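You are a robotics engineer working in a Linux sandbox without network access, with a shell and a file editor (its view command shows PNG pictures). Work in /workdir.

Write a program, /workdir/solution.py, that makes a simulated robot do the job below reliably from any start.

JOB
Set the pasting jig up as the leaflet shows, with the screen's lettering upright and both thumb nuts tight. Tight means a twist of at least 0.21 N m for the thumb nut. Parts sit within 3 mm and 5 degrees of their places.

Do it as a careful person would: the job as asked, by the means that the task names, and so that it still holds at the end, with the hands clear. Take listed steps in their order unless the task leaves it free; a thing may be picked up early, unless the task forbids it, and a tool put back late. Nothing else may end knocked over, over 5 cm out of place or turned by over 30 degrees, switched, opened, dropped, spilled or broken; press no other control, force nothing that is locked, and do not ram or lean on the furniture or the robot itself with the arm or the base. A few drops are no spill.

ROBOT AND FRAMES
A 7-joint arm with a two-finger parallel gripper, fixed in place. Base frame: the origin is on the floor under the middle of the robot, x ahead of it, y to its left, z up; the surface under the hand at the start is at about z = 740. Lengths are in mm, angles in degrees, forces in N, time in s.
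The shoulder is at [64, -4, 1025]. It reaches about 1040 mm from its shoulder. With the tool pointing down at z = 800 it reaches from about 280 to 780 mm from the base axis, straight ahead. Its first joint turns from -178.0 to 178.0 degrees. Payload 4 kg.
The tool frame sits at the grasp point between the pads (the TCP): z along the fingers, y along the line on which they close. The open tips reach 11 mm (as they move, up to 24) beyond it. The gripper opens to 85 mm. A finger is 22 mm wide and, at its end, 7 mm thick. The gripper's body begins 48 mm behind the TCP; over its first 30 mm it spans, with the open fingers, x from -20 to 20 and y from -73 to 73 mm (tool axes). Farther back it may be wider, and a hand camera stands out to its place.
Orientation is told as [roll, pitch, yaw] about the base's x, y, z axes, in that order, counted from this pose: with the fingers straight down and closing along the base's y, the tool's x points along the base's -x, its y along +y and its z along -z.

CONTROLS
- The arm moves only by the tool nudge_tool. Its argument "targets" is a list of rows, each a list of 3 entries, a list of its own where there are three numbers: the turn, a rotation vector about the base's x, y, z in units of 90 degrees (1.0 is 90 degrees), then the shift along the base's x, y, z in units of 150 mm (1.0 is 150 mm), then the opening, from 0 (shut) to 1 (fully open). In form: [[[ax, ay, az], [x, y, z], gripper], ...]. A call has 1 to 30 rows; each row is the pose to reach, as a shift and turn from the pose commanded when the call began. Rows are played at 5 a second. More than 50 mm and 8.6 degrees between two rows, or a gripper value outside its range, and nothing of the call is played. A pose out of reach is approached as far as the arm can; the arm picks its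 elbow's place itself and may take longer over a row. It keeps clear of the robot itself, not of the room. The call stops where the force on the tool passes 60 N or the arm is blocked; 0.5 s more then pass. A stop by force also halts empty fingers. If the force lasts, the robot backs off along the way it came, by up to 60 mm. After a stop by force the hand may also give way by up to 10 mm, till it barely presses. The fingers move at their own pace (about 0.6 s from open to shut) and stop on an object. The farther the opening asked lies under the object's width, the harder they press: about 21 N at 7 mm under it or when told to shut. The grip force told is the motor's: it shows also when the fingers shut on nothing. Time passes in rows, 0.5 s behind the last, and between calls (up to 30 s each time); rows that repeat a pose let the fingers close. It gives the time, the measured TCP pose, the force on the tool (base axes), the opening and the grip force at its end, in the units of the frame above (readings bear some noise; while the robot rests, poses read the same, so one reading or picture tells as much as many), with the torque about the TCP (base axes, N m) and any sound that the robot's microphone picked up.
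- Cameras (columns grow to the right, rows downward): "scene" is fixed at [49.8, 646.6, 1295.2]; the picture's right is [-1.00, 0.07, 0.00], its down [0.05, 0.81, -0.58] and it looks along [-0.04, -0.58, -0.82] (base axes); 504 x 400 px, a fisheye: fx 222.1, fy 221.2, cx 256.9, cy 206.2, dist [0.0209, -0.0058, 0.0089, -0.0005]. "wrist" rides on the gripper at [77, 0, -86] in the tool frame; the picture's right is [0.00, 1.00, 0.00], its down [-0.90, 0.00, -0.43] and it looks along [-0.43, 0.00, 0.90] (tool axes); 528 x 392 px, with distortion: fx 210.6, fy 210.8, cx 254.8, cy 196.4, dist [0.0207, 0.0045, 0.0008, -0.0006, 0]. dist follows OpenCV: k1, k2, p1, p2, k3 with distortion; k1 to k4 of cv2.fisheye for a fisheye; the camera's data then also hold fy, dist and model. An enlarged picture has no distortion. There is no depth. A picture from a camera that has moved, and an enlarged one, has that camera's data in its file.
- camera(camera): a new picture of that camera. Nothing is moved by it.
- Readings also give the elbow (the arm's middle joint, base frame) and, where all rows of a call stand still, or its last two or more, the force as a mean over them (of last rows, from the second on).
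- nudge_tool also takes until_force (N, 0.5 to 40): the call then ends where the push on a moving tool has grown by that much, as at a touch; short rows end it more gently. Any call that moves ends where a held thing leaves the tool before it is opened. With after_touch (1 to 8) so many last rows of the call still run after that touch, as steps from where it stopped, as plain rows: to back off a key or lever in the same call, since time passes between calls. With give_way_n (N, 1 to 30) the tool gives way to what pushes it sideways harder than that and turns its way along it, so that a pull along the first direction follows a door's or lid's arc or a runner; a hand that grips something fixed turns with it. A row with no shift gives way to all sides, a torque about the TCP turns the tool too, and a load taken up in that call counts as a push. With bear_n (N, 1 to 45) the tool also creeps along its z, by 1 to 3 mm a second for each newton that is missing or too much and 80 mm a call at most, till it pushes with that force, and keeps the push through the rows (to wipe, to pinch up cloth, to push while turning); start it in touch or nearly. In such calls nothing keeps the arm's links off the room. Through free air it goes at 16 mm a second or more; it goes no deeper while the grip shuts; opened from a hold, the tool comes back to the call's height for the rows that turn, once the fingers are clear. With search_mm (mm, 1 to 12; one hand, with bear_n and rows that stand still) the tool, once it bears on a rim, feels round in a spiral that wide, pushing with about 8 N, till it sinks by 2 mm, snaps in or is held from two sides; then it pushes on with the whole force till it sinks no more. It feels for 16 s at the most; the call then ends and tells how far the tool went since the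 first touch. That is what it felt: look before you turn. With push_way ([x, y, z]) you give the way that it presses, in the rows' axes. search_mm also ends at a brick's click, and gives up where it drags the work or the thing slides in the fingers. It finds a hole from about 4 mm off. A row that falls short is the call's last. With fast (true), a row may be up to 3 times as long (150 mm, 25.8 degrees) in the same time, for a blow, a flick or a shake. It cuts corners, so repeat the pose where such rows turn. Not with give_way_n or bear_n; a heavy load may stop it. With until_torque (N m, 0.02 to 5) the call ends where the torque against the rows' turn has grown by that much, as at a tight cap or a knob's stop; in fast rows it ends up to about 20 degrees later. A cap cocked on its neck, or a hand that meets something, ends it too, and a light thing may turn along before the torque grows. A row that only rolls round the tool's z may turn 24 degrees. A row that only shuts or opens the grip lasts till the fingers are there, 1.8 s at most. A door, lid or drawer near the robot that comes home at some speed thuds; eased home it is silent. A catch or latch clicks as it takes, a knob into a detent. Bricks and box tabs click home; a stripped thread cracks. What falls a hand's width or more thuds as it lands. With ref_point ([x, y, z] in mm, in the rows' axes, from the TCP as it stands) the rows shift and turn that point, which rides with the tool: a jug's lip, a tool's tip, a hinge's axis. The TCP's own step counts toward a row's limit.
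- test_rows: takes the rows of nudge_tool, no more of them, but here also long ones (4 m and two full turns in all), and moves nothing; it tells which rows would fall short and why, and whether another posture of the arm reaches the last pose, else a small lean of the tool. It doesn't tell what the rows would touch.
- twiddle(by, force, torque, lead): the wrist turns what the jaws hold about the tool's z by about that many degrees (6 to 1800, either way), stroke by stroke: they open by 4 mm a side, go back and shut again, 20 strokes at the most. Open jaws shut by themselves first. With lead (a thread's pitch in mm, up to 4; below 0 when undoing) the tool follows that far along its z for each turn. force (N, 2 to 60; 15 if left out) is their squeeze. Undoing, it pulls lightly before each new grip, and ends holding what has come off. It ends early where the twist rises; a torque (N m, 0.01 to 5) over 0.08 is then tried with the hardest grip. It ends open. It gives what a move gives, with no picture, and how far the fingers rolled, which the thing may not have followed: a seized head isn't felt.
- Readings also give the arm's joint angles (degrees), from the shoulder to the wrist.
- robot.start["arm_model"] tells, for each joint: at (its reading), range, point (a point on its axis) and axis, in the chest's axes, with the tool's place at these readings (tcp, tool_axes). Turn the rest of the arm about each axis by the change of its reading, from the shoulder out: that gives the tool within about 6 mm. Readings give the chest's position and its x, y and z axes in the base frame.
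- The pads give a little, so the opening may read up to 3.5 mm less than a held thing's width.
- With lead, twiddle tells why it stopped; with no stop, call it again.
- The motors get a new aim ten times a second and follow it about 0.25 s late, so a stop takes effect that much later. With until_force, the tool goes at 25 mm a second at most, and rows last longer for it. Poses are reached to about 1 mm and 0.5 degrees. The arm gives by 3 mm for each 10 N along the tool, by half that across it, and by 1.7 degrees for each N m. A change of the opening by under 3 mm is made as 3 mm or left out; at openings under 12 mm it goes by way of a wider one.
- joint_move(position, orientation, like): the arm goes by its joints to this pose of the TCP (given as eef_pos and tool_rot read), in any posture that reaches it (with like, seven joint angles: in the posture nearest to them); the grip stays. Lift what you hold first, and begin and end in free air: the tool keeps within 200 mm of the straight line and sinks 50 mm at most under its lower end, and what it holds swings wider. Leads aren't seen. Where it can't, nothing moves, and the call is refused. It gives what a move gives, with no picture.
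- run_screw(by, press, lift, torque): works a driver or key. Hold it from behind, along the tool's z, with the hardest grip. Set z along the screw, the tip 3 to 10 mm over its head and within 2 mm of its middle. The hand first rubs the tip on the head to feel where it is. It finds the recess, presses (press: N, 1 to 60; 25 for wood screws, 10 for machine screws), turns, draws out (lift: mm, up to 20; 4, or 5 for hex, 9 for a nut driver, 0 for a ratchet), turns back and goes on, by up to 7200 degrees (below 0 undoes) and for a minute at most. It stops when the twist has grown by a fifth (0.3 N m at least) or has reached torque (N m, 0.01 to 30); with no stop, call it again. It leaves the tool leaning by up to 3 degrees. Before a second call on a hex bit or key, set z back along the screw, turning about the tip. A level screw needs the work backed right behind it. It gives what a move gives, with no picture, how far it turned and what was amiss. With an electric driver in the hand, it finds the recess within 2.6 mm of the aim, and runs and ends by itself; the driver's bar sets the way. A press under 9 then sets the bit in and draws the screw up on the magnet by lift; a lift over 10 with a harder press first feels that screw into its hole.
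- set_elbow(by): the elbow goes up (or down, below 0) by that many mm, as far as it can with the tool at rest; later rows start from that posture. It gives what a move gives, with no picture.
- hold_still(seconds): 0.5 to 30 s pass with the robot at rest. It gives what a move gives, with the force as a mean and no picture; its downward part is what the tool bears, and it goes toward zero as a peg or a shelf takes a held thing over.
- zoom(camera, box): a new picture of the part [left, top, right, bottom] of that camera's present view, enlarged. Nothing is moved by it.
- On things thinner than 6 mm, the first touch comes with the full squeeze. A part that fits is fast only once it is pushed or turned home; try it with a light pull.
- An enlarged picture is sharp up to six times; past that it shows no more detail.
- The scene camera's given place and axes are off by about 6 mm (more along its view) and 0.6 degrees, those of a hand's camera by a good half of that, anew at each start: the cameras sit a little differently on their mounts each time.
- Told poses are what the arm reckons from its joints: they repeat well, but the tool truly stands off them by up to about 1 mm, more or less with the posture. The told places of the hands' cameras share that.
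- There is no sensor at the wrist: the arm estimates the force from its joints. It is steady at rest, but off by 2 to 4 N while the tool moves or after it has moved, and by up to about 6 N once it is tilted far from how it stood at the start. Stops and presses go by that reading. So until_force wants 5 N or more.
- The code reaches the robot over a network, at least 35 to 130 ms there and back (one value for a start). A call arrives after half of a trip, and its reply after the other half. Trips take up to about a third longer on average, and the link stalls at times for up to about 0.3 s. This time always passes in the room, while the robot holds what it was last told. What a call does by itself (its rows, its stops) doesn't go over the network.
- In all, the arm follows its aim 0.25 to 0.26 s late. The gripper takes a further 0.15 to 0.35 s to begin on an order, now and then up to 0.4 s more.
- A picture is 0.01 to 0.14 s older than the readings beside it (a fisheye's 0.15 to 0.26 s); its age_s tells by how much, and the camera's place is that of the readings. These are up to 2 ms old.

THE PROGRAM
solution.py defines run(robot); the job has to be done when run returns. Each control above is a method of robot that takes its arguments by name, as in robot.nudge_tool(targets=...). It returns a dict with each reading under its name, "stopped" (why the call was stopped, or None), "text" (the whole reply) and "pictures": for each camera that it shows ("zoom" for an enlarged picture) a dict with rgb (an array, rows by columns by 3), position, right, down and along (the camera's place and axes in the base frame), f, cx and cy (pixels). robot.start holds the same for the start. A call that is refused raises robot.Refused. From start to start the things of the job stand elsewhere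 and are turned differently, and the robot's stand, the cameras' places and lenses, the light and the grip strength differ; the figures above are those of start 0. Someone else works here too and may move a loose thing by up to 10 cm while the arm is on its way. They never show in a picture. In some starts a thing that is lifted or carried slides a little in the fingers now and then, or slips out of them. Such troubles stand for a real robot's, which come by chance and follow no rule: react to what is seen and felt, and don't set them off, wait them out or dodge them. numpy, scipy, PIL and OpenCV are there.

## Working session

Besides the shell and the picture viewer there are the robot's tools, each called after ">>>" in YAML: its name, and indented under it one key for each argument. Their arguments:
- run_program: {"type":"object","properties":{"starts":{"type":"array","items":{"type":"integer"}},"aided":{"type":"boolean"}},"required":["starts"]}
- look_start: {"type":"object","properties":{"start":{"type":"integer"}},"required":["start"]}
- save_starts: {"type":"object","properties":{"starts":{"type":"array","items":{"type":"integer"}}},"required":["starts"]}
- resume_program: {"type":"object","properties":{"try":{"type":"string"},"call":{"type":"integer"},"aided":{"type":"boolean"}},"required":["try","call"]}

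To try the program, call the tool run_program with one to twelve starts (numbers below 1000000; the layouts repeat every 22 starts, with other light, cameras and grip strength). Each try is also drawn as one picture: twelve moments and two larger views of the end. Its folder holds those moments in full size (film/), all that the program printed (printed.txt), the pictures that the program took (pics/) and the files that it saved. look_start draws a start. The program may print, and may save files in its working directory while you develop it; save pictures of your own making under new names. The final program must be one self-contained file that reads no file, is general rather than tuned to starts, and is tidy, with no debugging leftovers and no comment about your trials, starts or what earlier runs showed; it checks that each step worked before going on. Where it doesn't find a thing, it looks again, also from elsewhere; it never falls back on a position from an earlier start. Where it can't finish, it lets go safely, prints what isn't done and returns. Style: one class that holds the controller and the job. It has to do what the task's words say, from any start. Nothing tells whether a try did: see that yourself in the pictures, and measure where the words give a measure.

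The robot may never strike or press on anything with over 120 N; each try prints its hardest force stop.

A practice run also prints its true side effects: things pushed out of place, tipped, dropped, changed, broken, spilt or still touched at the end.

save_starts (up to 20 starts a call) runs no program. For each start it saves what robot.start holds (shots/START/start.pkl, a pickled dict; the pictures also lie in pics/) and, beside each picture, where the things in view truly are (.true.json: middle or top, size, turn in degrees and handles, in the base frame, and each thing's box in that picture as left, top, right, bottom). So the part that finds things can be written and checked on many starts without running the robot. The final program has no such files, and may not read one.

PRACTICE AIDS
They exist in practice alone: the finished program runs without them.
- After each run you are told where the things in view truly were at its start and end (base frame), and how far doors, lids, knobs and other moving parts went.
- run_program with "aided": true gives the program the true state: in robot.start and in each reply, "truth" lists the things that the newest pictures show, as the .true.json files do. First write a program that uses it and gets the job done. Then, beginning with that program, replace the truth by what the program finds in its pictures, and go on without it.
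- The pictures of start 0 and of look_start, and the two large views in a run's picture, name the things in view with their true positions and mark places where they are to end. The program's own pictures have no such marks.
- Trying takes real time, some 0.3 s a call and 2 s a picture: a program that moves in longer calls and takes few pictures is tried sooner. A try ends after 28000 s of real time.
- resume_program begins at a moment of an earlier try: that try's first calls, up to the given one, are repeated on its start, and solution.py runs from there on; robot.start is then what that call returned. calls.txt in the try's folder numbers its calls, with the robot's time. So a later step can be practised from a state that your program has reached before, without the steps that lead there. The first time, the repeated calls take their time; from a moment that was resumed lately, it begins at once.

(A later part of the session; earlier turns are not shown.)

```bash
cd /workdir && cat view/layouts.txt | head -150; cat dev/meas.py
```

```text
== 0 [360.6, 352.8, 1020.4] [44.6, 22.7, -7.1, 82.9, 2.8, 74.5, 128.0] 11 11
    framed screen      [470.0, 304.0, 754.0] [139.0, 94.0, 28.0] -91.0 0 rel [ 115. -201.] -91 r 560 True 
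    orange squeegee    [608.0, 533.0, 773.0] [70.0, 9.0, 56.0] 7.0 0 rel [253.  28.] 7 r 809 True 
    pasting jig        [355.0, 505.0, 777.0] [260.0, 170.0, 74.0] 0.0 0 rel [0. 0.] 0 r 617 True 
    small chalkboard   [208.0, 318.0, 750.0] [160.0, 115.0, 20.0] 154.0 0 rel [-147. -187.] 154 r 380 True 
    squeegee holder    [608.0, 533.0, 749.0] [90.0, 44.0, 19.0] 7.0 0 rel [253.  28.] 7 r 809 True 
    stop peg           [93.0, 523.0, 765.0] [16.0, 16.0, 50.0] -34.0 0 rel [-262.   18.] -34 r 531 True 
    stop peg           [194.0, 450.0, 765.0] [16.0, 16.0, 50.0] 38.0 0 rel [-161.  -55.] 38 r 490 True 
    thumb nut          [364.0, 290.0, 748.0] [29.0, 28.0, 16.0] -20.0 0 rel [   9. -215.] -20 r 465 True 
    thumb nut          [601.0, 328.0, 748.0] [29.0, 28.0, 16.0] 107.0 0 rel [ 246. -177.] 107 r 685 True 
    toe clamp          [65.0, 451.0, 761.0] [53.0, 22.0, 42.0] -173.0 0 rel [-290.  -54.] -173 r 456 True 
    toe clamp          [19.0, 393.0, 761.0] [53.0, 22.0, 42.0] 102.0 0 rel [-336. -112.] 102 r 393 True 
== 1 [450.4, -92.4, 1038.3] [18.1, 15.4, 41.3, 93.4, -10.5, 75.2, -155.1] 10 10
    framed screen      [601.0, -75.0, 754.0] [139.0, 94.0, 28.0] -3.0 0 rel [ 123. -182.] 42 r 606 True 
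    orange squeegee    [826.0, -31.0, 773.0] [70.0, 9.0, 56.0] -36.0 0 rel [251.   8.] 9 r 827 True 
    pasting jig        [643.0, 141.0, 777.0] [260.0, 170.0, 74.0] -45.0 0 rel [0. 0.] 0 r 658 True 
    small chalkboard   [418.0, 128.0, 750.0] [160.0, 115.0, 20.0] -43.0 0 rel [-150. -168.] 2 r 437 True 
    stop peg           [307.0, 262.0, 765.0] [16.0, 16.0, 50.0] -78.0 0 rel [-323. -152.] -33 r 404 True 
    stop peg           [476.0, 256.0, 765.0] [16.0, 16.0, 50.0] -140.0 0 rel [-199.  -37.] -95 r 540 True 
    thumb nut          [752.0, -120.0, 748.0] [29.0, 28.0, 16.0] 33.0 0 rel [ 262. -107.] 78 r 762 False 
    thumb nut          [822.0, 73.0, 748.0] [29.0, 28.0, 16.0] -105.0 0 rel [175.  78.] -60 r 825 False 
    toe clamp          [588.0, 373.0, 761.0] [53.0, 22.0, 42.0] -108.0 0 rel [-203.  125.] -63 r 696 True 
    toe clamp          [518.0, 302.0, 761.0] [53.0, 22.0, 42.0] -107.0 0 rel [-202.   25.] -62 r 600 True 
== 2 [483.3, 93.2, 1024.6] [-27.8, 31.8, -65.5, 87.0, 29.2, 79.9, 140.6] 11 11
    framed screen      [507.0, -61.0, 754.0] [139.0, 94.0, 28.0] -179.0 0 rel [ 256. -148.] -89 r 511 True 
    orange squeegee    [684.0, -18.0, 773.0] [70.0, 9.0, 56.0] -86.0 0 rel [213.  29.] 4 r 684 True 
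    pasting jig        [655.0, 195.0, 777.0] [260.0, 170.0, 74.0] -90.0 0 rel [0. 0.] 0 r 683 True 
    small chalkboard   [483.0, 359.0, 750.0] [160.0, 115.0, 20.0] 88.0 0 rel [-164. -172.] 178 r 602 True 
    squeegee holder    [684.0, -18.0, 749.0] [90.0, 44.0, 19.0] -86.0 0 rel [213.  29.] 4 r 684 True 
    stop peg           [590.0, 425.0, 765.0] [16.0, 16.0, 50.0] 29.0 0 rel [-230.  -65.] 119 r 727 True 
    stop peg           [495.0, 210.0, 765.0] [16.0, 16.0, 50.0] 118.0 0 rel [ -15. -160.] -152 r 538 True 
    thumb nut          [749.0, -52.0, 748.0] [29.0, 28.0, 16.0] -8.0 0 rel [247.  94.] 82 r 751 True 
    thumb nut          [610.0, 21.0, 748.0] [29.0, 28.0, 16.0] -101.0 0 rel [174. -45.] -11 r 610 True 
    toe clamp          [480.0, 116.0, 761.0] [53.0, 22.0, 42.0] -122.0 0 rel [  79. -175.] -32 r 494 True 
    toe clamp          [671.0, 466.0, 761.0] [53.0, 22.0, 42.0] 73.0 0 rel [-271.   16.] 163 r 817 True 
== 3 [485.3, -83.0, 1027.6] [17.3, 20.6, 40.5, 89.0, -13.6, 75.4, -155.2] 11 11
    framed screen      [578.0, -11.0, 754.0] [139.0, 94.0, 28.0] -41.0 0 rel [-147.  190.] -179 r 578 True 
    orange squeegee    [812.0, 43.0, 773.0] [70.0, 9.0, 56.0] -44.0 0 rel [-284.   -7.] 178 r 813 True 
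    pasting jig        [596.0, 228.0, 777.0] [260.0, 170.0, 74.0] 138.0 0 rel [0. 0.] 0 r 638 True 
    small chalkboard   [381.0, 143.0, 750.0] [160.0, 115.0, 20.0] -34.0 0 rel [103. 207.] -172 r 407 True 
    squeegee holder    [812.0, 43.0, 749.0] [90.0, 44.0, 19.0] -44.0 0 rel [-284.   -7.] 178 r 813 True 
    stop peg           [346.0, 345.0, 765.0] [16.0, 16.0, 50.0] 69.0 0 rel [264.  80.] -69 r 489 True 
    stop peg           [493.0, 444.0, 765.0] [16.0, 16.0, 50.0] -80.0 0 rel [221. -92.] 142 r 663 True 
    thumb nut          [661.0, -94.0, 748.0] [29.0, 28.0, 16.0] 43.0 0 rel [-264.  196.] -95 r 668 True 
    thumb nut          [794.0, -31.0, 748.0] [29.0, 28.0, 16.0] 111.0 0 rel [-320.   60.] -27 r 795 True 
    toe clamp          [409.0, 294.0, 761.0] [53.0, 22.0, 42.0] -138.0 0 rel [183.  76.] 84 r 504 True 
    toe clamp          [463.0, 37.0, 761.0] [53.0, 22.0, 42.0] 0.0 0 rel [-29. 231.] -138 r 464 True 
== 4 [349.0, 299.4, 1059.4] [43.5, 15.0, -3.2, 86.5, 0.8, 78.5, 133.3] 9 9
    framed screen      [679.0, 320.0, 754.0] [139.0, 94.0, 28.0] 13.0 0 rel [ 224. -185.] 13 r 751 True 
    orange squeegee    [679.0, 478.0, 773.0] [70.0, 9.0, 56.0] -1.0 0 rel [224. -27.] -1 r 830 True 
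    pasting jig        [455.0, 505.0, 777.0] [260.0, 170.0, 74.0] 0.0 0 rel [0. 0.] 0 r 680 True 
    small chalkboard   [341.0, 332.0, 750.0] [160.0, 115.0, 20.0] -1.0 0 rel [-114. -173.] -1 r 476 True 
    stop peg           [254.0, 443.0, 765.0] [16.0, 16.0, 50.0] -156.0 0 rel [-201.  -62.] -156 r 511 True 
    stop peg           [112.0, 545.0, 765.0] [16.0, 16.0, 50.0] -128.0 0 rel [-343.   40.] -128 r 556 True 
    thumb nut          [524.0, 390.0, 748.0] [29.0, 28.0, 16.0] -166.0 0 rel [  69. -115.] -166 r 653 False 
    toe clamp          [148.0, 452.0, 761.0] [53.0, 22.0, 42.0] -137.0 0 rel [-307.  -53.] -137 r 476 True 
    toe clamp          [207.0, 336.0, 761.0] [53.0, 22.0, 42.0] 148.0 0 rel [-248. -169.] 148 r 395 True 
== 5 [434.3, 152.3, 1078.1] [-20.3, 23.1, -62.9, 84.5, 20.6, 84.7, 137.4] 8 8
    framed screen      [423.0, 415.0, 754.0] [139.0, 94.0, 28.0] -22.0 0 rel [  68. -190.] -22 r 593 True 
    orange squeegee    [606.0, 614.0, 773.0] [70.0, 9.0, 56.0] 20.0 0 rel [251.   9.] 20 r 863 True 
    pasting jig        [355.0, 605.0, 777.0] [260.0, 170.0, 74.0] 0.0 0 rel [0. 0.] 0 r 701 True 
    small chalkboard   [234.0, 421.0, 750.0] [160.0, 115.0, 20.0] 2.0 0 rel [-121. -184.] 2 r 482 True 
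    thumb nut          [606.0, 398.0, 748.0] [29.0, 28.0, 16.0] -79.0 0 rel [ 251. -207.] -79 r 725 True 
    thumb nut          [567.0, 518.0, 748.0] [29.0, 28.0, 16.0] -8.0 0 rel [212. -87.] -8 r 768 True 
    toe clamp          [23.0, 692.0, 761.0] [53.0, 22.0, 42.0] 78.0 0 rel [-332.   87.] 78 r 692 True 
    toe clamp          [97.0, 437.0, 761.0] [53.0, 22.0, 42.0] -135.0 0 rel [-258. -168.] -135 r 448 True 
== 6 [276.7, 366.5, 1073.5] [58.4, 15.9, -1.1, 82.6, 0.3, 81.5, 120.4] 10 10
    framed screen      [590.0, 429.0, 754.0] [139.0, 94.0, 28.0] 92.0 0 rel [ 185. -176.] 92 r 729 True 
    orange squeegee    [649.0, 685.0, 773.0] [70.0, 9.0, 56.0] 0.0 0 rel [244.  80.] 0 r 944 True 
    pasting jig        [405.0, 605.0, 777.0] [260.0, 170.0, 74.0] 0.0 0 rel [0. 0.] 0 r 728 True 
    small chalkboard   [290.0, 431.0, 750.0] [160.0, 115.0, 20.0] -2.0 0 rel [-115. -174.] -2 r 519 True 
    stop peg           [151.0, 593.0, 765.0] [16.0, 16.0, 50.0] -46.0 0 rel [-254.  -12.] -46 r 612 True 
    stop peg           [234.0, 631.0, 765.0] [16.0, 16.0, 50.0] -134.0 0 rel [-171.   26.] -134 r 673 True 
    thumb nut          [689.0, 564.0, 748.0] [29.0, 28.0, 16.0] 16.0 0 rel [284. -41.] 16 r 890 True 
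    thumb nut          [443.0, 419.0, 748.0] [29.0, 28.0, 16.0] -162.0 0 rel [  38. -186.] -162 r 610 True 
    toe clamp          [71.0, 567.0, 761.0] [53.0, 22.0, 42.0] -91.0 0 rel [-334.  -38.] -91 r 571 True 
    toe clamp          [221.0, 561.0, 761.0] [53.0, 22.0, 42.0] -44.0 0 rel [-184.  -44.] -44 r 603 True 
== 7 [-74.0, 415.3, 1094.2] [89.6, 19.1, -26.5, 76.6, 8.4, 86.2, 64.5] 12 12
    framed screen      [567.0, 359.0, 754.0] [139.0, 94.0, 28.0] -164.0 0 rel [ 212. -196.] -164 r 671 True 
    orange squeegee    [600.0, 629.0, 773.0] [70.0, 9.0, 56.0] 32.0 0 rel [245.  74.] 32 r 869 True 
    pasting jig        [355.0, 555.0, 777.0] [260.0, 170.0, 74.0] 0.0 0 rel [0. 0.] 0 r 659 True 
    small chalkboard   [211.0, 391.0, 750.0] [160.0, 115.0, 20.0] -1.0 0 rel [-144. -164.] -1 r 444 True 
    spacer strip       [-290.0, 565.0, 756.0] [168.0, 8.0, 8.0] 0.0 0 rel [-645.   10.] 0 r 635 True 
    spacer strip       [-290.0, 604.0, 756.0] [168.0, 8.0, 8.0] 0.0 0 rel [-645.   49.] 0 r 670 True 
    stop peg           [57.0, 585.0, 765.0] [16.0, 16.0, 50.0] -168.0 0 rel [-298.   30.] -168 r 588 True 
    stop peg           [171.0, 596.0, 765.0] [16.0, 16.0, 50.0] -162.0 0 rel [-184.   41.] -162 r 620 True 
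    thumb nut          [343.0, 334.0, 748.0] [29.0, 28.0, 16.0] -147.0 0 rel [ -12. -221.] -147 r 479 False 
    thumb nut          [597.0, 525.0, 748.0] [29.0, 28.0, 16.0] -73.0 0 rel [242. -30.] -73 r 795 False 
    toe clamp          [427.0, 399.0, 761.0] [53.0, 22.0, 42.0] 3.0 0 rel [  72. -156.] 3 r 584 True 
    toe clamp          [24.0, 508.0, 761.0] [53.0, 22.0, 42.0] 80.0 0 rel [-331.  -47.] 80 r 509 True 
== 8 [114.4, 449.7, 1056.7] [84.5, 19.9, 2.2, 80.1, -0.8, 80.1, 97.7] 10 10
    framed screen      [387.0, 411.0, 754.0] [139.0, 94.0, 28.0] -138.0 0 rel [  82. -194.] -138 r 565 True 
    orange squeegee    [516.0, 593.0, 773.0] [70.0, 9.0, 56.0] 14.0 0 rel [211. -12.] 14 r 786 True 
    pasting jig        [305.0, 605.0, 777.0] [260.0, 170.0, 74.0] 0.0 0 rel [0. 0.] 0 r 678 True 
    small chalkboard   [119.0, 410.0, 750.0] [160.0, 115.0, 20.0] -175.0 0 rel [-186. -195.] -175 r 427 True 
    stop peg           [114.0, 567.0, 765.0] [16.0, 16.0, 50.0] 8.0 0 rel [-191.  -38.] 8 r 578 True 
    stop peg           [138.0, 661.0, 765.0] [16.0, 16.0, 50.0] -18.0 0 rel [-167.   56.] -18 r 675 True 
    thumb nut          [562.0, 410.0, 748.0] [29.0, 28.0, 16.0] 87.0 0 rel [ 257. -195.] 87 r 696 True 
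    thumb nut          [525.0, 514.0, 748.0] [29.0, 28.0, 16.0] -174.0 0 rel [220. -91.] -174 r 735 True 
    toe clamp          [-7.0, 658.0, 761.0] [53.0, 22.0, 42.0] -90.0 0 rel [-312.   53.] -90 r 658 True 
    toe clamp          [71.0, 676.0, 761.0] [53.0, 22.0, 42.0] -14.0 0 rel [-234.   71.] -14 r 680 True 
== 9 [2.0, 459.8, 995.6] [96.2, 23.5, -1.2, 86.2, 0.5, 70.3, 82.4] 16 16
    framed screen      [578.0, 344.0, 754.0] [139.0, 94.0, 28.0] -96.0 0 rel [-205.  186.] 82 r 673 True 
    orange squeegee    [653.0, 579.0, 773.0] [70.0, 9.0, 56.0] -19.0 0 rel [-288.  -46.] 159 r 873 True 
    pasting jig        [367.0, 523.0, 777.0] [260.0, 170.0, 74.0] -178.0 0 rel [0. 0.] 0 r 639 True 
    small chalkboard   [352.0, 308.0, 750.0] [160.0, 115.0, 20.0] -15.0 0 rel [ 22. 214.] 163 r 468 True 
    spacer strip       [-240.0, 515.0, 756.0] [168.0, 8.0, 8.0] 0.0 0 rel [607. -13.] 178 r 568 True 
    spacer strip       [-240.0, 554.0, 756.0] [168.0, 8.0, 8.0] 0.0 0 rel [606. -52.] 178 r 604 True 
    spacer strip       [-240.0, 593.0, 756.0] [168.0, 8.0, 8.0] 0.0 0 rel [604. -91.] 178 r 640 True 
    spacer strip       [-240.0, 632.0, 756.0] [168.0, 8.0, 8.0] 0.0 0 rel [ 603. -130.] 178 r 676 True 
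    stop peg           [57.0, 554.0, 765.0] [16.0, 16.0, 50.0] -87.0 0 rel [309. -42.] 91 r 557 True 
    stop peg           [162.0, 567.0, 765.0] [16.0, 16.0, 50.0] 91.0 0 rel [203. -51.] -91 r 590 True 
    strip rest         [-240.0, 593.0, 746.0] [110.0, 180.0, 12.0] 0.0 0 rel [604. -91.] 178 r 640 True 
    thumb nut          [688.0, 280.0, 748.0] [29.0, 28.0, 16.0] 151.0 0 rel [-312.  254.] -31 r 743 True 
    thumb nut          [586.0, 492.0, 748.0] [29.0, 28.0, 16.0] -76.0 0 rel [-218.   39.] 102 r 765 True 
    toe clamp          [174.0, 375.0, 761.0] [53.0, 22.0, 42.0] -55.0 0 rel [198. 141.] 123 r 413 True 
    toe clamp          [146.0, 471.0, 761.0] [53.0, 22.0, 42.0] 109.0 0 rel [223.  44.] -73 r 493 True 
    white star         [-170.0, 745.0, 773.0] [42.0, 8.0, 52.0] 0.0 0 rel [ 529. -241.] 178 r 764 True 
== 10 [150.5, 435.0, 1036.9] [76.9, 19.3, -1.7, 84.7, 0.6, 76.0, 101.3] 10 10
    framed screen      [448.0, 373.0, 754.0] [139.0, 94.0, 28.0] -157.0 0 rel [  93. -182.] -157 r 583 True 
    orange squeegee    [555.0, 517.0, 773.0] [70.0, 9.0, 56.0] 0.0 0 rel [200. -38.] 0 r 758 True 
    pasting jig        [355.0, 555.0, 777.0] [260.0, 170.0, 74.0] 0.0 0 rel [0. 0.] 0 r 659 True 
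    small chalkboard   [220.0, 368.0, 750.0] [160.0, 115.0, 20.0] 8.0 0 rel [-135. -187.] 8 r 429 True 
    stop peg           [194.0, 603.0, 765.0] [16.0, 16.0, 50.0] 142.0 0 rel [-161.   48.] 142 r 633 False 
    stop peg           [29.0, 527.0, 765.0] [16.0, 16.0, 50.0] 138.0 0 rel [-326.  -28.] 138 r 528 False 
    thumb nut          [634.0, 574.0, 748.0] [29.0, 28.0, 16.0] -51.0 0 rel [279.  19.] -51 r 855 False 
    thumb nut          [589.0, 426.0, 748.0] [29.0, 28.0, 16.0] -42.0 0 rel [ 234. -129.] -42 r 727 False 
    toe clamp          [13.0, 704.0, 761.0] [53.0, 22.0, 42.0] 1.0 0 rel [-342.  149.] 1 r 704 False 
    toe clamp          [86.0, 570.0, 761.0] [53.0, 22.0, 42.0] 76.0 0 rel [-269.   15.] 76 r 576 True 
== 11 [459.5, 222.7, 1001.4] [7.4, 26.0, -32.9, 85.9, 14.5, 72.4, 138.0] 11 11
    framed screen      [579.0, 327.0, 754.0] [139.0, 94.0, 28.0] -7.0 0 rel [ 174. -178.] -7 r 665 True 
    orange squeegee    [620.0, 520.0, 773.0] [70.0, 9.0, 56.0] 11.0 0 rel [215.  15.] 11 r 809 True 
    pasting jig        [405.0, 505.0, 777.0] [260.0, 170.0, 74.0] 0.0 0 rel [0. 0.] 0 r 647 True 
    small chalkboard   [280.0, 324.0, 750.0] [160.0, 115.0, 20.0] 3.0 0 rel [-125. -181.] 3 r 428 True 
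    squeegee holder    [620.0, 520.0, 749.0] [90.0, 44.0, 19.0] 11.0 0 rel [215.  15.] 11 r 809 True 
    stop peg           [240.0, 506.0, 765.0] [16.0, 16.0, 50.0] 129.0 0 rel [-165.    1.] 129 r 560 True 
    stop peg           [180.0, 716.0, 765.0] [16.0, 16.0, 50.0] -11.0 0 rel [-225.  211.] -11 r 738 True 
    thumb nut          [599.0, 445.0, 748.0] [29.0, 28.0, 16.0] 153.0 0 rel [194. -60.] 153 r 746 True 
    thumb nut          [457.0, 287.0, 748.0] [29.0, 28.0, 16.0] -21.0 0 rel [  52. -218.] -21 r 540 True 
    toe clamp          [114.0, 335.0, 761.0] [53.0, 22.0, 42.0] -112.0 0 rel [-291. -170.] -112 r 354 True 
    toe clamp          [335.0, 629.0, 761.0] [53.0, 22.0, 42.0] -160.0 0 rel [-70. 124.] -160 r 713 True 
== 12 [334.1, -316.2, 1066.2] [-49.1, 15.0, 0.2, 85.2, -0.1, 79.8, -130.7] 10 10
    framed screen      [267.0, -606.0, 754.0] [139.0, 94.0, 28.0] 112.0 0 rel [ 201. -188.] -158 r 662 True 
    orange squeegee    [544.0, -658.0, 773.0] [70.0, 9.0, 56.0] -72.0 0 rel [253.  89.] 18 r 854 True 
    pasting jig        [455.0, -405.0, 777.0] [260.0, 170.0, 74.0] -90.0 0 rel [0. 0.] 0 r 609 True 
    small chalkboard   [273.0, -314.0, 750.0] [160.0, 115.0, 20.0] -94.0 0 rel [ -91. -182.] -4 r 416 True 
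    stop peg           [523.0, -235.0, 765.0] [16.0, 16.0, 50.0] 40.0 0 rel [-170.   68.] 130 r 573 True 
    stop peg           [566.0, -231.0, 765.0] [16.0, 16.0, 50.0] 56.0 0 rel [-174.  111.] 146 r 611 True 
    thumb nut          [571.0, -458.0, 748.0] [29.0, 28.0, 16.0] 70.0 0 rel [ 53. 116.] 160 r 732 True 
    thumb nut          [551.0, -572.0, 748.0] [29.0, 28.0, 16.0] 124.0 0 rel [167.  96.] -146 r 794 True 
import numpy as np, cv2, json, glob
from scipy.spatial.transform import Rotation as Rot
from scipy.optimize import least_squares
def Rz(a): return Rot.from_euler('z', a, degrees=True).as_matrix()
class V:
    def __init__(s, f):
        j=json.load(open(f[:-4]+'.json')); s.name=f
        s.bgr=cv2.imread(f); s.img=cv2.GaussianBlur(s.bgr.astype(np.float32),(0,0),0.7)
        s.pos=np.array(j['position']); s.A=np.array([j['right'],j['down'],j['along']]).T
        s.f=j['f']; s.c=np.array([j['cx'],j['cy']]); s.d=np.zeros(6)
    def frame(s,cal):
        return s.pos+s.A@cal[:3]+s.d[:3], Rot.from_rotvec(s.d[3:],degrees=True).as_matrix()@s.A@Rot.from_rotvec(cal[3:6],degrees=True).as_matrix()
    def proj(s,P,cal):
        p,A=s.frame(cal); q=(P-p)@A
        return q[:,:2]/q[:,2:]*s.f*(1+(cal[6] if len(cal)>6 else 0)/100)+s.c
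    def ortho(s,c,yaw,z,half,res,cal=np.zeros(6)):
        xs=np.arange(-half[0],half[0],res); ys=np.arange(half[1],-half[1],-res)
        X,Y=np.meshgrid(xs,ys); P=np.c_[X.ravel(),Y.ravel(),0*X.ravel()]@Rz(yaw).T+[c[0],c[1],z]
        uv=s.proj(P,cal).astype(np.float32).reshape(*X.shape,2)
        return cv2.remap(s.bgr,uv[...,0],uv[...,1],cv2.INTER_LINEAR)
def seg(a,b,n=12):
    a=np.array(a,float);b=np.array(b,float);t=np.linspace(.12,.88,n)[:,None]
    return np.c_[a+(b-a)*t, np.tile((b-a)/np.linalg.norm(b-a),(n,1))]
def rect(x0,x1,y0,y1,z,n=12):
    return np.vstack([seg([x0,y0,z],[x1,y0,z],n),seg([x1,y0,z],[x1,y1,z],n),seg([x1,y1,z],[x0,y1,z],n),seg([x0,y1,z],[x0,y0,z],n)])
def circ(x,y,z,r,n=24):
    a=np.arange(n)*2*np.pi/n
    return np.c_[x+r*np.cos(a),y+r*np.sin(a),z+0*a,-np.sin(a),np.cos(a),0*a]
def match(v,S,cal,rng):
    uv=v.proj(S[:,:3],cal); t=v.proj(S[:,:3]+S[:,3:]*.1,cal)-uv; t/=np.linalg.norm(t,axis=1)[:,None]+1e-9
    n=np.c_[-t[:,1],t[:,0]]; k=np.arange(-rng-1,rng+1.01,.5)
    pr=0
    for o in (-1.5,0,1.5):
        g=(uv[:,None]+n[:,None]*k[None,:,None]+t[:,None]*o).astype(np.float32)
        pr=pr+cv2.remap(v.img,g[...,0],g[...,1],cv2.INTER_LINEAR)/3
    g=np.linalg.norm(pr[:,2:]-pr[:,:-2],axis=2); k=k[1:-1]
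    i=np.argmax(g[:,1:-1]*np.exp(-.5*(k[1:-1]/rng)**2),1)+1; r=np.arange(len(i))
    a,b,c=g[r,i-1],g[r,i],g[r,i+1]
    off=k[i]+.5*np.clip(.5*(a-c)/np.minimum(a-2*b+c,-1e-6),-1,1)
    h,w=v.img.shape[:2]
    ok=(b>6)&(b>=a)&(b>=c)&(uv[:,0]>3)&(uv[:,0]<w-4)&(uv[:,1]>3)&(uv[:,1]<h-4)
    return uv+n*off[:,None],n,ok
def fit(views,model,par,free,cal,freecal,rngs=(12,6,3,2),wob=None):
    par=dict(par); cal=np.array(cal,float)
    groups=sorted({tuple(v.pos.round(0)) for v in views}); gi=[groups.index(tuple(v.pos.round(0))) for v in views]
    D=np.zeros((len(groups),3))
    for rng in rngs:
        M=[match(v,model(par,v.frame(cal)[0]),cal,rng) for v in views]
        def unpack(x):
            p=dict(par); p.update(zip(free,x)); c=cal.copy(); c[freecal]=x[len(free):len(free)+len(freecal)]
            d=x[len(free)+len(freecal):].reshape(-1,3) if wob else D
            for v,g in zip(views,gi): v.d[:3]=d[g]
            return p,c,d
        def res(x):
            p,c,d=unpack(x); out=[]
            for v,(q,n,ok) in zip(views,M):
                out.append((((v.proj(model(p,v.frame(c)[0])[:,:3],c)-q)*n).sum(1))[ok])
            if wob: out.append(d.ravel()/wob)
            return np.concatenate(out)
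        x0=np.r_[[par[k] for k in free],cal[freecal],D.ravel() if wob else []]
        r=least_squares(res,x0,loss='soft_l1' if rng>4 else 'cauchy',f_scale=max(.3,rng/6),max_nfev=12)
        par,cal,D=unpack(r.x)
    print('n',len(r.fun),'med',np.median(np.abs(r.fun)).round(3),{k:round(par[k],2) for k in free},'cal',cal.round(2)); 
    if wob: print(D.round(2))
    return par,cal
def place(S,p):
    R=Rz(p['yaw']); return np.c_[S[:,:3]@R.T+[p['x'],p['y'],0],S[:,3:]@R.T]
def draw(views,model,par,cal,out,cols=3):
    ims=[]
    for v in views:
        im=v.bgr.copy()
        for u in v.proj(model(par,v.frame(cal)[0])[:,:3],cal):
            if abs(u).max()<2000: cv2.circle(im,tuple((u*16).round().astype(int).tolist()),12,(0,255,0),-1,cv2.LINE_AA,4)
        ims.append(im[:392])
    while len(ims)%cols: ims.append(ims[0]*0)
    cv2.imwrite(out,np.vstack([np.hstack(ims[i:i+cols]) for i in range(0,len(ims),cols)]))
```

```bash
cd /workdir && sed -n 150,330p view/layouts.txt; cat dev/tile.py; ls runs/015_start100/pics; cat runs/015_start100/pics/001*.json | head -50; cat runs/015_start100/truth.json | head -c 1500
```

```text
    thumb nut          [551.0, -572.0, 748.0] [29.0, 28.0, 16.0] 124.0 0 rel [167.  96.] -146 r 794 True 
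    toe clamp          [408.0, -93.0, 761.0] [53.0, 22.0, 42.0] -33.0 0 rel [-312.  -47.] 57 r 418 True 
    toe clamp          [292.0, -135.0, 761.0] [53.0, 22.0, 42.0] 85.0 0 rel [-270. -163.] 175 r 322 True 
== 13 [453.4, 298.6, 1035.7] [30.2, 26.7, -11.3, 74.2, 5.1, 79.6, 138.8] 10 10
    framed screen      [477.0, 375.0, 754.0] [139.0, 94.0, 28.0] 22.0 0 rel [-152.  183.] -159 r 607 True 
    orange squeegee    [523.0, 622.0, 773.0] [70.0, 9.0, 56.0] 1.0 0 rel [-202.  -63.] -180 r 813 True 
    pasting jig        [322.0, 555.0, 777.0] [260.0, 170.0, 74.0] -179.0 0 rel [0. 0.] 0 r 642 True 
    small chalkboard   [220.0, 355.0, 750.0] [160.0, 115.0, 20.0] 176.0 0 rel [105. 198.] -5 r 418 True 
    squeegee holder    [523.0, 622.0, 749.0] [90.0, 44.0, 19.0] 1.0 0 rel [-202.  -63.] -180 r 813 True 
    stop peg           [18.0, 654.0, 765.0] [16.0, 16.0, 50.0] 119.0 0 rel [ 302. -104.] -62 r 654 True 
    thumb nut          [613.0, 479.0, 748.0] [29.0, 28.0, 16.0] 93.0 0 rel [-290.   81.] -88 r 778 True 
    thumb nut          [506.0, 557.0, 748.0] [29.0, 28.0, 16.0] 170.0 0 rel [-184.    1.] -11 r 753 True 
    toe clamp          [111.0, 501.0, 761.0] [53.0, 22.0, 42.0] -122.0 0 rel [212.  50.] 57 r 513 True 
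    toe clamp          [92.0, 751.0, 761.0] [53.0, 22.0, 42.0] 47.0 0 rel [ 227. -200.] -134 r 757 True 
== 14 [426.0, 173.2, 1094.3] [2.9, 14.9, -29.8, 82.3, 7.4, 84.7, 147.4] 10 10
    framed screen      [544.0, 344.0, 754.0] [139.0, 94.0, 28.0] 7.0 0 rel [ 139. -161.] 7 r 644 True 
    orange squeegee    [618.0, 578.0, 773.0] [70.0, 9.0, 56.0] -2.0 0 rel [213.  73.] -2 r 846 True 
    pasting jig        [405.0, 505.0, 777.0] [260.0, 170.0, 74.0] 0.0 0 rel [0. 0.] 0 r 647 True 
    small chalkboard   [234.0, 324.0, 750.0] [160.0, 115.0, 20.0] 8.0 0 rel [-171. -181.] 8 r 400 True 
    stop peg           [233.0, 502.0, 765.0] [16.0, 16.0, 50.0] -51.0 0 rel [-172.   -3.] -51 r 553 True 
    stop peg           [60.0, 570.0, 765.0] [16.0, 16.0, 50.0] 167.0 0 rel [-345.   65.] 167 r 573 True 
    thumb nut          [625.0, 445.0, 748.0] [29.0, 28.0, 16.0] -129.0 0 rel [220. -60.] -129 r 767 True 
    thumb nut          [363.0, 373.0, 748.0] [29.0, 28.0, 16.0] -174.0 0 rel [ -42. -132.] -174 r 520 True 
    toe clamp          [167.0, 556.0, 761.0] [53.0, 22.0, 42.0] -87.0 0 rel [-238.   51.] -87 r 581 True 
    toe clamp          [212.0, 456.0, 761.0] [53.0, 22.0, 42.0] -166.0 0 rel [-193.  -49.] -166 r 503 True 
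== 15 [444.5, 117.0, 1097.9] [-28.1, 25.1, -69.8, 81.6, 23.4, 89.3, 139.9] 8 8
    framed screen      [454.0, 371.0, 754.0] [139.0, 94.0, 28.0] 5.0 0 rel [  99. -184.] 5 r 586 True 
    orange squeegee    [583.0, 695.0, 773.0] [70.0, 9.0, 56.0] 38.0 0 rel [228. 140.] 38 r 907 True 
    pasting jig        [355.0, 555.0, 777.0] [260.0, 170.0, 74.0] 0.0 0 rel [0. 0.] 0 r 659 True 
    small chalkboard   [229.0, 370.0, 750.0] [160.0, 115.0, 20.0] -2.0 0 rel [-126. -185.] -2 r 435 True 
    thumb nut          [575.0, 360.0, 748.0] [29.0, 28.0, 16.0] -134.0 0 rel [ 220. -195.] -134 r 678 False 
    thumb nut          [572.0, 432.0, 748.0] [29.0, 28.0, 16.0] 8.0 0 rel [ 217. -123.] 8 r 717 False 
    toe clamp          [1.0, 608.0, 761.0] [53.0, 22.0, 42.0] 58.0 0 rel [-354.   53.] 58 r 608 True 
    toe clamp          [68.0, 509.0, 761.0] [53.0, 22.0, 42.0] 76.0 0 rel [-287.  -46.] 76 r 514 True 
== 16 [4.7, 445.2, 1067.2] [92.1, 19.4, -7.0, 79.0, 2.3, 81.7, 81.0] 16 16
    framed screen      [587.0, 319.0, 754.0] [139.0, 94.0, 28.0] -12.0 0 rel [ 132. -186.] -12 r 668 True 
    orange squeegee    [672.0, 482.0, 773.0] [70.0, 9.0, 56.0] -1.0 0 rel [217. -23.] -1 r 827 True 
    pasting jig        [455.0, 505.0, 777.0] [260.0, 170.0, 74.0] 0.0 0 rel [0. 0.] 0 r 680 True 
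    small chalkboard   [314.0, 335.0, 750.0] [160.0, 115.0, 20.0] -3.0 0 rel [-141. -170.] -3 r 459 True 
    spacer strip       [-190.0, 515.0, 756.0] [168.0, 8.0, 8.0] 0.0 0 rel [-645.   10.] 0 r 549 True 
    spacer strip       [-190.0, 554.0, 756.0] [168.0, 8.0, 8.0] 0.0 0 rel [-645.   49.] 0 r 586 True 
    spacer strip       [-190.0, 593.0, 756.0] [168.0, 8.0, 8.0] 0.0 0 rel [-645.   88.] 0 r 623 True 
    spacer strip       [-190.0, 632.0, 756.0] [168.0, 8.0, 8.0] 0.0 0 rel [-645.  127.] 0 r 660 True 
    spacer strip       [-190.0, 671.0, 756.0] [168.0, 8.0, 8.0] 0.0 0 rel [-645.  166.] 0 r 697 True 
    stop peg           [117.0, 397.0, 765.0] [16.0, 16.0, 50.0] 70.0 0 rel [-338. -108.] 70 r 414 True 
    stop peg           [219.0, 541.0, 765.0] [16.0, 16.0, 50.0] 21.0 0 rel [-236.   36.] 21 r 584 True 
    strip rest         [-190.0, 593.0, 746.0] [110.0, 180.0, 12.0] 0.0 0 rel [-645.   88.] 0 r 623 True 
    thumb nut          [440.0, 298.0, 748.0] [29.0, 28.0, 16.0] -59.0 0 rel [ -15. -207.] -59 r 531 True 
    thumb nut          [656.0, 555.0, 748.0] [29.0, 28.0, 16.0] 153.0 0 rel [201.  50.] 153 r 859 False 
    toe clamp          [235.0, 741.0, 761.0] [53.0, 22.0, 42.0] 66.0 0 rel [-220.  236.] 66 r 777 True 
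    toe clamp          [174.0, 410.0, 761.0] [53.0, 22.0, 42.0] -15.0 0 rel [-281.  -95.] -15 r 445 True 
== 17 [-17.8, 375.8, 1069.0] [90.5, 11.0, -13.6, 90.4, 2.7, 79.0, 75.6] 11 11
    framed screen      [488.0, 374.0, 754.0] [139.0, 94.0, 28.0] 29.0 0 rel [  83. -181.] 29 r 615 True 
    orange squeegee    [622.0, 554.0, 773.0] [70.0, 9.0, 56.0] 8.0 0 rel [217.  -1.] 8 r 833 True 
    pasting jig        [405.0, 555.0, 777.0] [260.0, 170.0, 74.0] 0.0 0 rel [0. 0.] 0 r 687 True 
    small chalkboard   [270.0, 368.0, 750.0] [160.0, 115.0, 20.0] 0.0 0 rel [-135. -187.] 0 r 456 True 
    spacer strip       [-240.0, 565.0, 756.0] [168.0, 8.0, 8.0] 0.0 0 rel [-645.   10.] 0 r 614 True 
    spacer strip       [-240.0, 604.0, 756.0] [168.0, 8.0, 8.0] 0.0 0 rel [-645.   49.] 0 r 650 True 
    stop peg           [204.0, 600.0, 765.0] [16.0, 16.0, 50.0] 64.0 0 rel [-201.   45.] 64 r 634 True 
    thumb nut          [672.0, 360.0, 748.0] [29.0, 28.0, 16.0] 160.0 0 rel [ 267. -195.] 160 r 762 True 
    thumb nut          [625.0, 768.0, 748.0] [29.0, 28.0, 16.0] 164.0 0 rel [220. 213.] 164 r 990 True 
    toe clamp          [57.0, 423.0, 761.0] [53.0, 22.0, 42.0] -129.0 0 rel [-348. -132.] -129 r 427 True 
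    toe clamp          [99.0, 567.0, 761.0] [53.0, 22.0, 42.0] -56.0 0 rel [-306.   12.] -56 r 576 True 
== 18 [407.6, -212.5, 1098.8] [-5.8, 13.8, 34.2, 82.9, -7.8, 85.7, -140.2] 11 11
    framed screen      [282.0, -636.0, 754.0] [139.0, 94.0, 28.0] -132.0 0 rel [ 231. -173.] -42 r 696 True 
    leaflet            [728.0, -313.0, 873.0] [420.0, 193.0, 265.0] -86.0 0 rel [-92. 273.] 4 r 792 True 
    orange squeegee    [554.0, -641.0, 773.0] [70.0, 9.0, 56.0] -70.0 0 rel [236.  99.] 20 r 847 True 
    pasting jig        [455.0, -405.0, 777.0] [260.0, 170.0, 74.0] -90.0 0 rel [0. 0.] 0 r 609 True 
    small chalkboard   [279.0, -282.0, 750.0] [160.0, 115.0, 20.0] -83.0 0 rel [-123. -176.] 7 r 397 True 
    stop peg           [579.0, -156.0, 765.0] [16.0, 16.0, 50.0] -96.0 0 rel [-249.  124.] -6 r 600 False 
    stop peg           [270.0, -399.0, 765.0] [16.0, 16.0, 50.0] -160.0 0 rel [  -6. -185.] -70 r 482 True 
    thumb nut          [445.0, -616.0, 748.0] [29.0, 28.0, 16.0] -47.0 0 rel [211. -10.] 43 r 760 True 
    thumb nut          [302.0, -476.0, 748.0] [29.0, 28.0, 16.0] 61.0 0 rel [  71. -153.] 151 r 564 True 
    toe clamp          [427.0, -171.0, 761.0] [53.0, 22.0, 42.0] -119.0 0 rel [-234.  -28.] -29 r 460 True 
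    toe clamp          [524.0, -204.0, 761.0] [53.0, 22.0, 42.0] 81.0 0 rel [-201.   69.] 171 r 562 True 
== 19 [445.9, 110.8, 1093.1] [-29.1, 24.9, -69.3, 82.4, 23.2, 88.4, 141.1] 11 11
    framed screen      [444.0, -47.0, 754.0] [139.0, 94.0, 28.0] 88.0 0 rel [ 192. -161.] 178 r 446 True 
    orange squeegee    [651.0, -62.0, 773.0] [70.0, 9.0, 56.0] -73.0 0 rel [207.  46.] 17 r 654 True 
    pasting jig        [605.0, 145.0, 777.0] [260.0, 170.0, 74.0] -90.0 0 rel [0. 0.] 0 r 622 True 
    small chalkboard   [414.0, 320.0, 750.0] [160.0, 115.0, 20.0] -86.0 0 rel [-175. -191.] 4 r 523 True 
    squeegee holder    [651.0, -62.0, 749.0] [90.0, 44.0, 19.0] -73.0 0 rel [207.  46.] 17 r 654 True 
    stop peg           [683.0, 363.0, 765.0] [16.0, 16.0, 50.0] 140.0 0 rel [-218.   78.] -130 r 773 False 
    stop peg           [719.0, 427.0, 765.0] [16.0, 16.0, 50.0] -120.0 0 rel [-282.  114.] -30 r 836 False 
    thumb nut          [719.0, -130.0, 748.0] [29.0, 28.0, 16.0] -103.0 0 rel [275. 114.] -13 r 731 True 
    thumb nut          [544.0, -108.0, 748.0] [29.0, 28.0, 16.0] 24.0 0 rel [253. -61.] 114 r 555 True 
    toe clamp          [530.0, 413.0, 761.0] [53.0, 22.0, 42.0] 26.0 0 rel [-268.  -75.] 116 r 672 True 
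    toe clamp          [602.0, 439.0, 761.0] [53.0, 22.0, 42.0] 126.0 0 rel [-294.   -3.] -144 r 745 True 
== 20 [510.8, 166.8, 1013.2] [-4.4, 30.5, -40.9, 79.4, 19.9, 77.3, 143.1] 8 8
    framed screen      [542.0, 329.0, 754.0] [139.0, 94.0, 28.0] -96.0 0 rel [ 187. -176.] -96 r 634 True 
    orange squeegee    [568.0, 536.0, 773.0] [70.0, 9.0, 56.0] -6.0 0 rel [213.  31.] -6 r 781 True 
    pasting jig        [355.0, 505.0, 777.0] [260.0, 170.0, 74.0] 0.0 0 rel [0. 0.] 0 r 617 True 
    small chalkboard   [288.0, 326.0, 750.0] [160.0, 115.0, 20.0] 14.0 0 rel [ -67. -179.] 14 r 435 True 
    stop peg           [156.0, 434.0, 765.0] [16.0, 16.0, 50.0] -38.0 0 rel [-199.  -71.] -38 r 461 True 
    thumb nut          [543.0, 458.0, 748.0] [29.0, 28.0, 16.0] 46.0 0 rel [188. -47.] 46 r 710 True 
    toe clamp          [101.0, 435.0, 761.0] [53.0, 22.0, 42.0] 97.0 0 rel [-254.  -70.] 97 r 447 True 
    toe clamp          [151.0, 610.0, 761.0] [53.0, 22.0, 42.0] 161.0 0 rel [-204.  105.] 161 r 628 True 
== 21 [104.7, 447.9, 999.8] [81.4, 21.7, -3.9, 88.3, 1.6, 70.1, 94.4] 10 10
    framed screen      [483.0, 109.0, 754.0] [139.0, 94.0, 28.0] -39.0 0 rel [ 209. -187.] 6 r 495 True 
    orange squeegee    [568.0, 200.0, 773.0] [70.0, 9.0, 56.0] -15.0 0 rel [205. -62.] 30 r 602 True 
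    pasting jig        [467.0, 389.0, 777.0] [260.0, 170.0, 74.0] -45.0 0 rel [0. 0.] 0 r 608 True 
    small chalkboard   [239.0, 366.0, 750.0] [160.0, 115.0, 20.0] -48.0 0 rel [-145. -177.] -3 r 437 True 
    stop peg           [339.0, 632.0, 765.0] [16.0, 16.0, 50.0] -1.0 0 rel [-262.   81.] 44 r 717 True 
    stop peg           [560.0, 506.0, 765.0] [16.0, 16.0, 50.0] 159.0 0 rel [-17. 148.] -156 r 755 True 
    thumb nut          [697.0, 236.0, 748.0] [29.0, 28.0, 16.0] 89.0 0 rel [271.  54.] 134 r 736 True 
    thumb nut          [287.0, 234.0, 748.0] [29.0, 28.0, 16.0] -98.0 0 rel [ -18. -237.] -53 r 370 True 
    toe clamp          [220.0, 626.0, 761.0] [53.0, 22.0, 42.0] -108.0 0 rel [-342.   -7.] -63 r 664 True 
    toe clamp          [338.0, 553.0, 761.0] [53.0, 22.0, 42.0] 158.0 0 rel [-207.   25.] -157 r 648 True 
== 22 [141.4, 348.6, 1097.7] [76.6, 6.2, -0.1, 90.4, 0.0, 83.4, 103.3] 10 10
    framed screen      [470.0, 304.0, 754.0] [139.0, 94.0, 28.0] -91.0 0 rel [ 115. -201.] -91 r 560 True 
    orange squeegee    [608.0, 533.0, 773.0] [70.0, 9.0, 56.0] 7.0 0 rel [253.  28.] 7 r 809 True 
    pasting jig        [355.0, 505.0, 777.0] [260.0, 170.0, 74.0] 0.0 0 rel [0. 0.] 0 r 617 True 
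    small chalkboard   [208.0, 318.0, 750.0] [160.0, 115.0, 20.0] 154.0 0 rel [-147. -187.] 154 r 380 True 
    stop peg           [93.0, 523.0, 765.0] [16.0, 16.0, 50.0] -34.0 0 rel [-262.   18.] -34 r 531 True 
    stop peg           [194.0, 450.0, 765.0] [16.0, 16.0, 50.0] 38.0 0 rel [-161.  -55.] 38 r 490 True 
    thumb nut          [364.0, 290.0, 748.0] [29.0, 28.0, 16.0] -20.0 0 rel [   9. -215.] -20 r 465 True 
    thumb nut          [601.0, 328.0, 748.0] [29.0, 28.0, 16.0] 107.0 0 rel [ 246. -177.] 107 r 685 True 
    toe clamp          [65.0, 451.0, 761.0] [53.0, 22.0, 42.0] -173.0 0 rel [-290.  -54.] -173 r 456 True 
    toe clamp          [19.0, 393.0, 761.0] [53.0, 22.0, 42.0] 102.0 0 rel [-336. -112.] 102 r 393 True 
== 23 [460.4, 153.7, 1041.1] [-12.5, 24.3, -50.0, 85.7, 18.8, 78.7, 141.3] 10 10
    framed screen      [601.0, -75.0, 754.0] [139.0, 94.0, 28.0] -3.0 0 rel [ 123. -182.] 42 r 606 True 
    orange squeegee    [826.0, -31.0, 773.0] [70.0, 9.0, 56.0] -36.0 0 rel [251.   8.] 9 r 827 True 
    pasting jig        [643.0, 141.0, 777.0] [260.0, 170.0, 74.0] -45.0 0 rel [0. 0.] 0 r 658 True 
    small chalkboard   [418.0, 128.0, 750.0] [160.0, 115.0, 20.0] -43.0 0 rel [-150. -168.] 2 r 437 True 
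    stop peg           [307.0, 262.0, 765.0] [16.0, 16.0, 50.0] -78.0 0 rel [-323. -152.] -33 r 404 True 
    stop peg           [476.0, 256.0, 765.0] [16.0, 16.0, 50.0] -140.0 0 rel [-199.  -37.] -95 r 540 True 
    thumb nut          [752.0, -120.0, 748.0] [29.0, 28.0, 16.0] 33.0 0 rel [ 262. -107.] 78 r 762 True 
    thumb nut          [822.0, 73.0, 748.0] [29.0, 28.0, 16.0] -105.0 0 rel [175.  78.] -60 r 825 False 
    toe clamp          [588.0, 373.0, 761.0] [53.0, 22.0, 42.0] -108.0 0 rel [-203.  125.] -63 r 696 True 
    toe clamp          [518.0, 302.0, 761.0] [53.0, 22.0, 42.0] -107.0 0 rel [-202.   25.] -62 r 600 True 
== 24 [317.9, 363.7, 1060.8] [52.5, 19.0, -2.8, 80.7, 1.0, 80.4, 124.7] 10 10
    framed screen      [507.0, -61.0, 754.0] [139.0, 94.0, 28.0] -179.0 0 rel [ 256. -148.] -89 r 511 True 
    orange squeegee    [684.0, -18.0, 773.0] [70.0, 9.0, 56.0] -86.0 0 rel [213.  29.] 4 r 684 True 
    pasting jig        [655.0, 195.0, 777.0] [260.0, 170.0, 74.0] -90.0 0 rel [0. 0.] 0 r 683 True 
    small chalkboard   [483.0, 359.0, 750.0] [160.0, 115.0, 20.0] 88.0 0 rel [-164. -172.] 178 r 602 True 
    stop peg           [590.0, 425.0, 765.0] [16.0, 16.0, 50.0] 29.0 0 rel [-230.  -65.] 119 r 727 True 
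    stop peg           [495.0, 210.0, 765.0] [16.0, 16.0, 50.0] 118.0 0 rel [ -15. -160.] -152 r 538 True 
    thumb nut          [749.0, -52.0, 748.0] [29.0, 28.0, 16.0] -8.0 0 rel [247.  94.] 82 r 751 True 
    thumb nut          [610.0, 21.0, 748.0] [29.0, 28.0, 16.0] -101.0 0 rel [174. -45.] -11 r 610 True 
    toe clamp          [480.0, 116.0, 761.0] [53.0, 22.0, 42.0] -122.0 0 rel [  79. -175.] -32 r 494 True 
    toe clamp          [671.0, 466.0, 761.0] [53.0, 22.0, 42.0] 73.0 0 rel [-271.   16.] 163 r 817 True 
== 25 [435.4, 148.3, 1040.2] [-20.2, 24.0, -60.7, 90.2, 21.2, 78.2, 137.4] 10 10
    framed screen      [578.0, -11.0, 754.0] [139.0, 94.0, 28.0] -41.0 0 rel [-147.  190.] -179 r 578 True 
    orange squeegee    [812.0, 43.0, 773.0] [70.0, 9.0, 56.0] -44.0 0 rel [-284.   -7.] 178 r 813 True 
    pasting jig        [596.0, 228.0, 777.0] [260.0, 170.0, 74.0] 138.0 0 rel [0. 0.] 0 r 638 True 
    small chalkboard   [381.0, 143.0, 750.0] [160.0, 115.0, 20.0] -34.0 0 rel [103. 207.] -172 r 407 True 
    stop peg           [346.0, 345.0, 765.0] [16.0, 16.0, 50.0] 69.0 0 rel [264.  80.] -69 r 489 True 
    stop peg           [493.0, 444.0, 765.0] [16.0, 16.0, 50.0] -80.0 0 rel [221. -92.] 142 r 663 True 
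    thumb nut          [661.0, -94.0, 748.0] [29.0, 28.0, 16.0] 43.0 0 rel [-264.  196.] -95 r 668 True 
    thumb nut          [794.0, -31.0, 748.0] [29.0, 28.0, 16.0] 111.0 0 rel [-320.   60.] -27 r 795 True 
    toe clamp          [409.0, 294.0, 761.0] [53.0, 22.0, 42.0] -138.0 0 rel [183.  76.] 84 r 504 True 
    toe clamp          [463.0, 37.0, 761.0] [53.0, 22.0, 42.0] 0.0 0 rel [-29. 231.] -138 r 464 True 
import sys,cv2,numpy as np,os
# tile.py out cols files...
out=sys.argv[1]; c=int(sys.argv[2]); fs=sys.argv[3:]
ims=[cv2.imread(f) for f in fs]
h=max(i.shape[0] for i in ims); w=max(i.shape[1] for i in ims)
n=(len(ims)+c-1)//c
o=np.zeros((n*h,c*w,3),np.uint8)
for k,(i,f) in enumerate(zip(ims,fs)):
    y,x=k//c*h,k%c*w
    o[y:y+i.shape[0],x:x+i.shape[1]]=i
    cv2.putText(o,os.path.basename(f)[:-4],(x+3,y+14),0,0.45,(0,255,255),1)
cv2.imwrite(out,o)
000_scene.json
000_scene.png
000_wrist.json
000_wrist.png
004_zoom.json
004_zoom.png
006_zoom.json
006_zoom.png
008_zoom.json
008_zoom.png
011_zoom.json
011_zoom.png
013_zoom.json
013_zoom.png
016_zoom.json
016_zoom.png
018_zoom.json
018_zoom.png
020_zoom.json
020_zoom.png
[{"name": "pasting jig", "centre": [455.0, -405.0, 777.0], "size": [260.0, 170.0, 74.0], "yaw": -90.0, "tilt": 0, "foot_top_z": [740.0, 814.0]}, {"name": "small chalkboard", "centre": [273.0, -314.0, 750.0], "size": [160.0, 115.0, 20.0], "yaw": -94.0, "tilt": 0, "foot_top_z": [740.0, 760.0]}, {"name": "framed screen", "centre": [267.0, -606.0, 754.0], "size": [139.0, 94.0, 28.0], "yaw": 112.0, "tilt": 0, "foot_top_z": [740.0, 768.0]}, {"name": "toe clamp", "centre": [408.0, -93.0, 761.0], "size": [53.0, 22.0, 42.0], "yaw": -33.0, "tilt": 0, "foot_top_z": [740.0, 782.0]}, {"name": "stop peg", "centre": [523.0, -235.0, 765.0], "size": [16.0, 16.0, 50.0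], "yaw": 40.0, "tilt": 0, "foot_top_z": [740.0, 790.0]}, {"name": "toe clamp", "centre": [292.0, -135.0, 761.0], "size": [53.0, 22.0, 42.0], "yaw": 85.0, "tilt": 0, "foot_top_z": [740.0, 782.0]}, {"name": "stop peg", "centre": [566.0, -231.0, 765.0], "size": [16.0, 16.0, 50.0], "yaw": 56.0, "tilt": 0, "foot_top_z": [740.0, 790.0]}, {"name": "orange squeegee", "centre": [544.0, -658.0, 773.0], "size": [70.0, 9.0, 56.0], "yaw": -72.0, "tilt": 0, "foot_top_z": [745.0, 801.0]}, {"name": "thumb nut", "centre": [571.0, -458.0, 748.0], "size": [29.0, 28.0, 16.0], "yaw": 70.0, "tilt": 0, "foot_top_z": [740.0, 756.0]}, {"name": "thumb nut", "centre": [551.0, -572.0, 748.0], "size": [29.0, 28.0, 16.0], "yaw": 124.0, "tilt": 0, "foot_top_z": [740.0, 756.0]}, {"name": "spacer strip", "centre": [465.0, 240.0, 756.0], "size": [168.0, 8.0, 8.0]cat: 'runs/015_start100/pics/001*.json': No such file or directory
```

```bash
cd /workdir && python dev/tile.py view/t.png 3 runs/015_start100/pics/*zoom*.png; ls runs/015_start100
```

```text
calls.txt
film
film.png
pics
printed.txt
solution.py
truth.json
```

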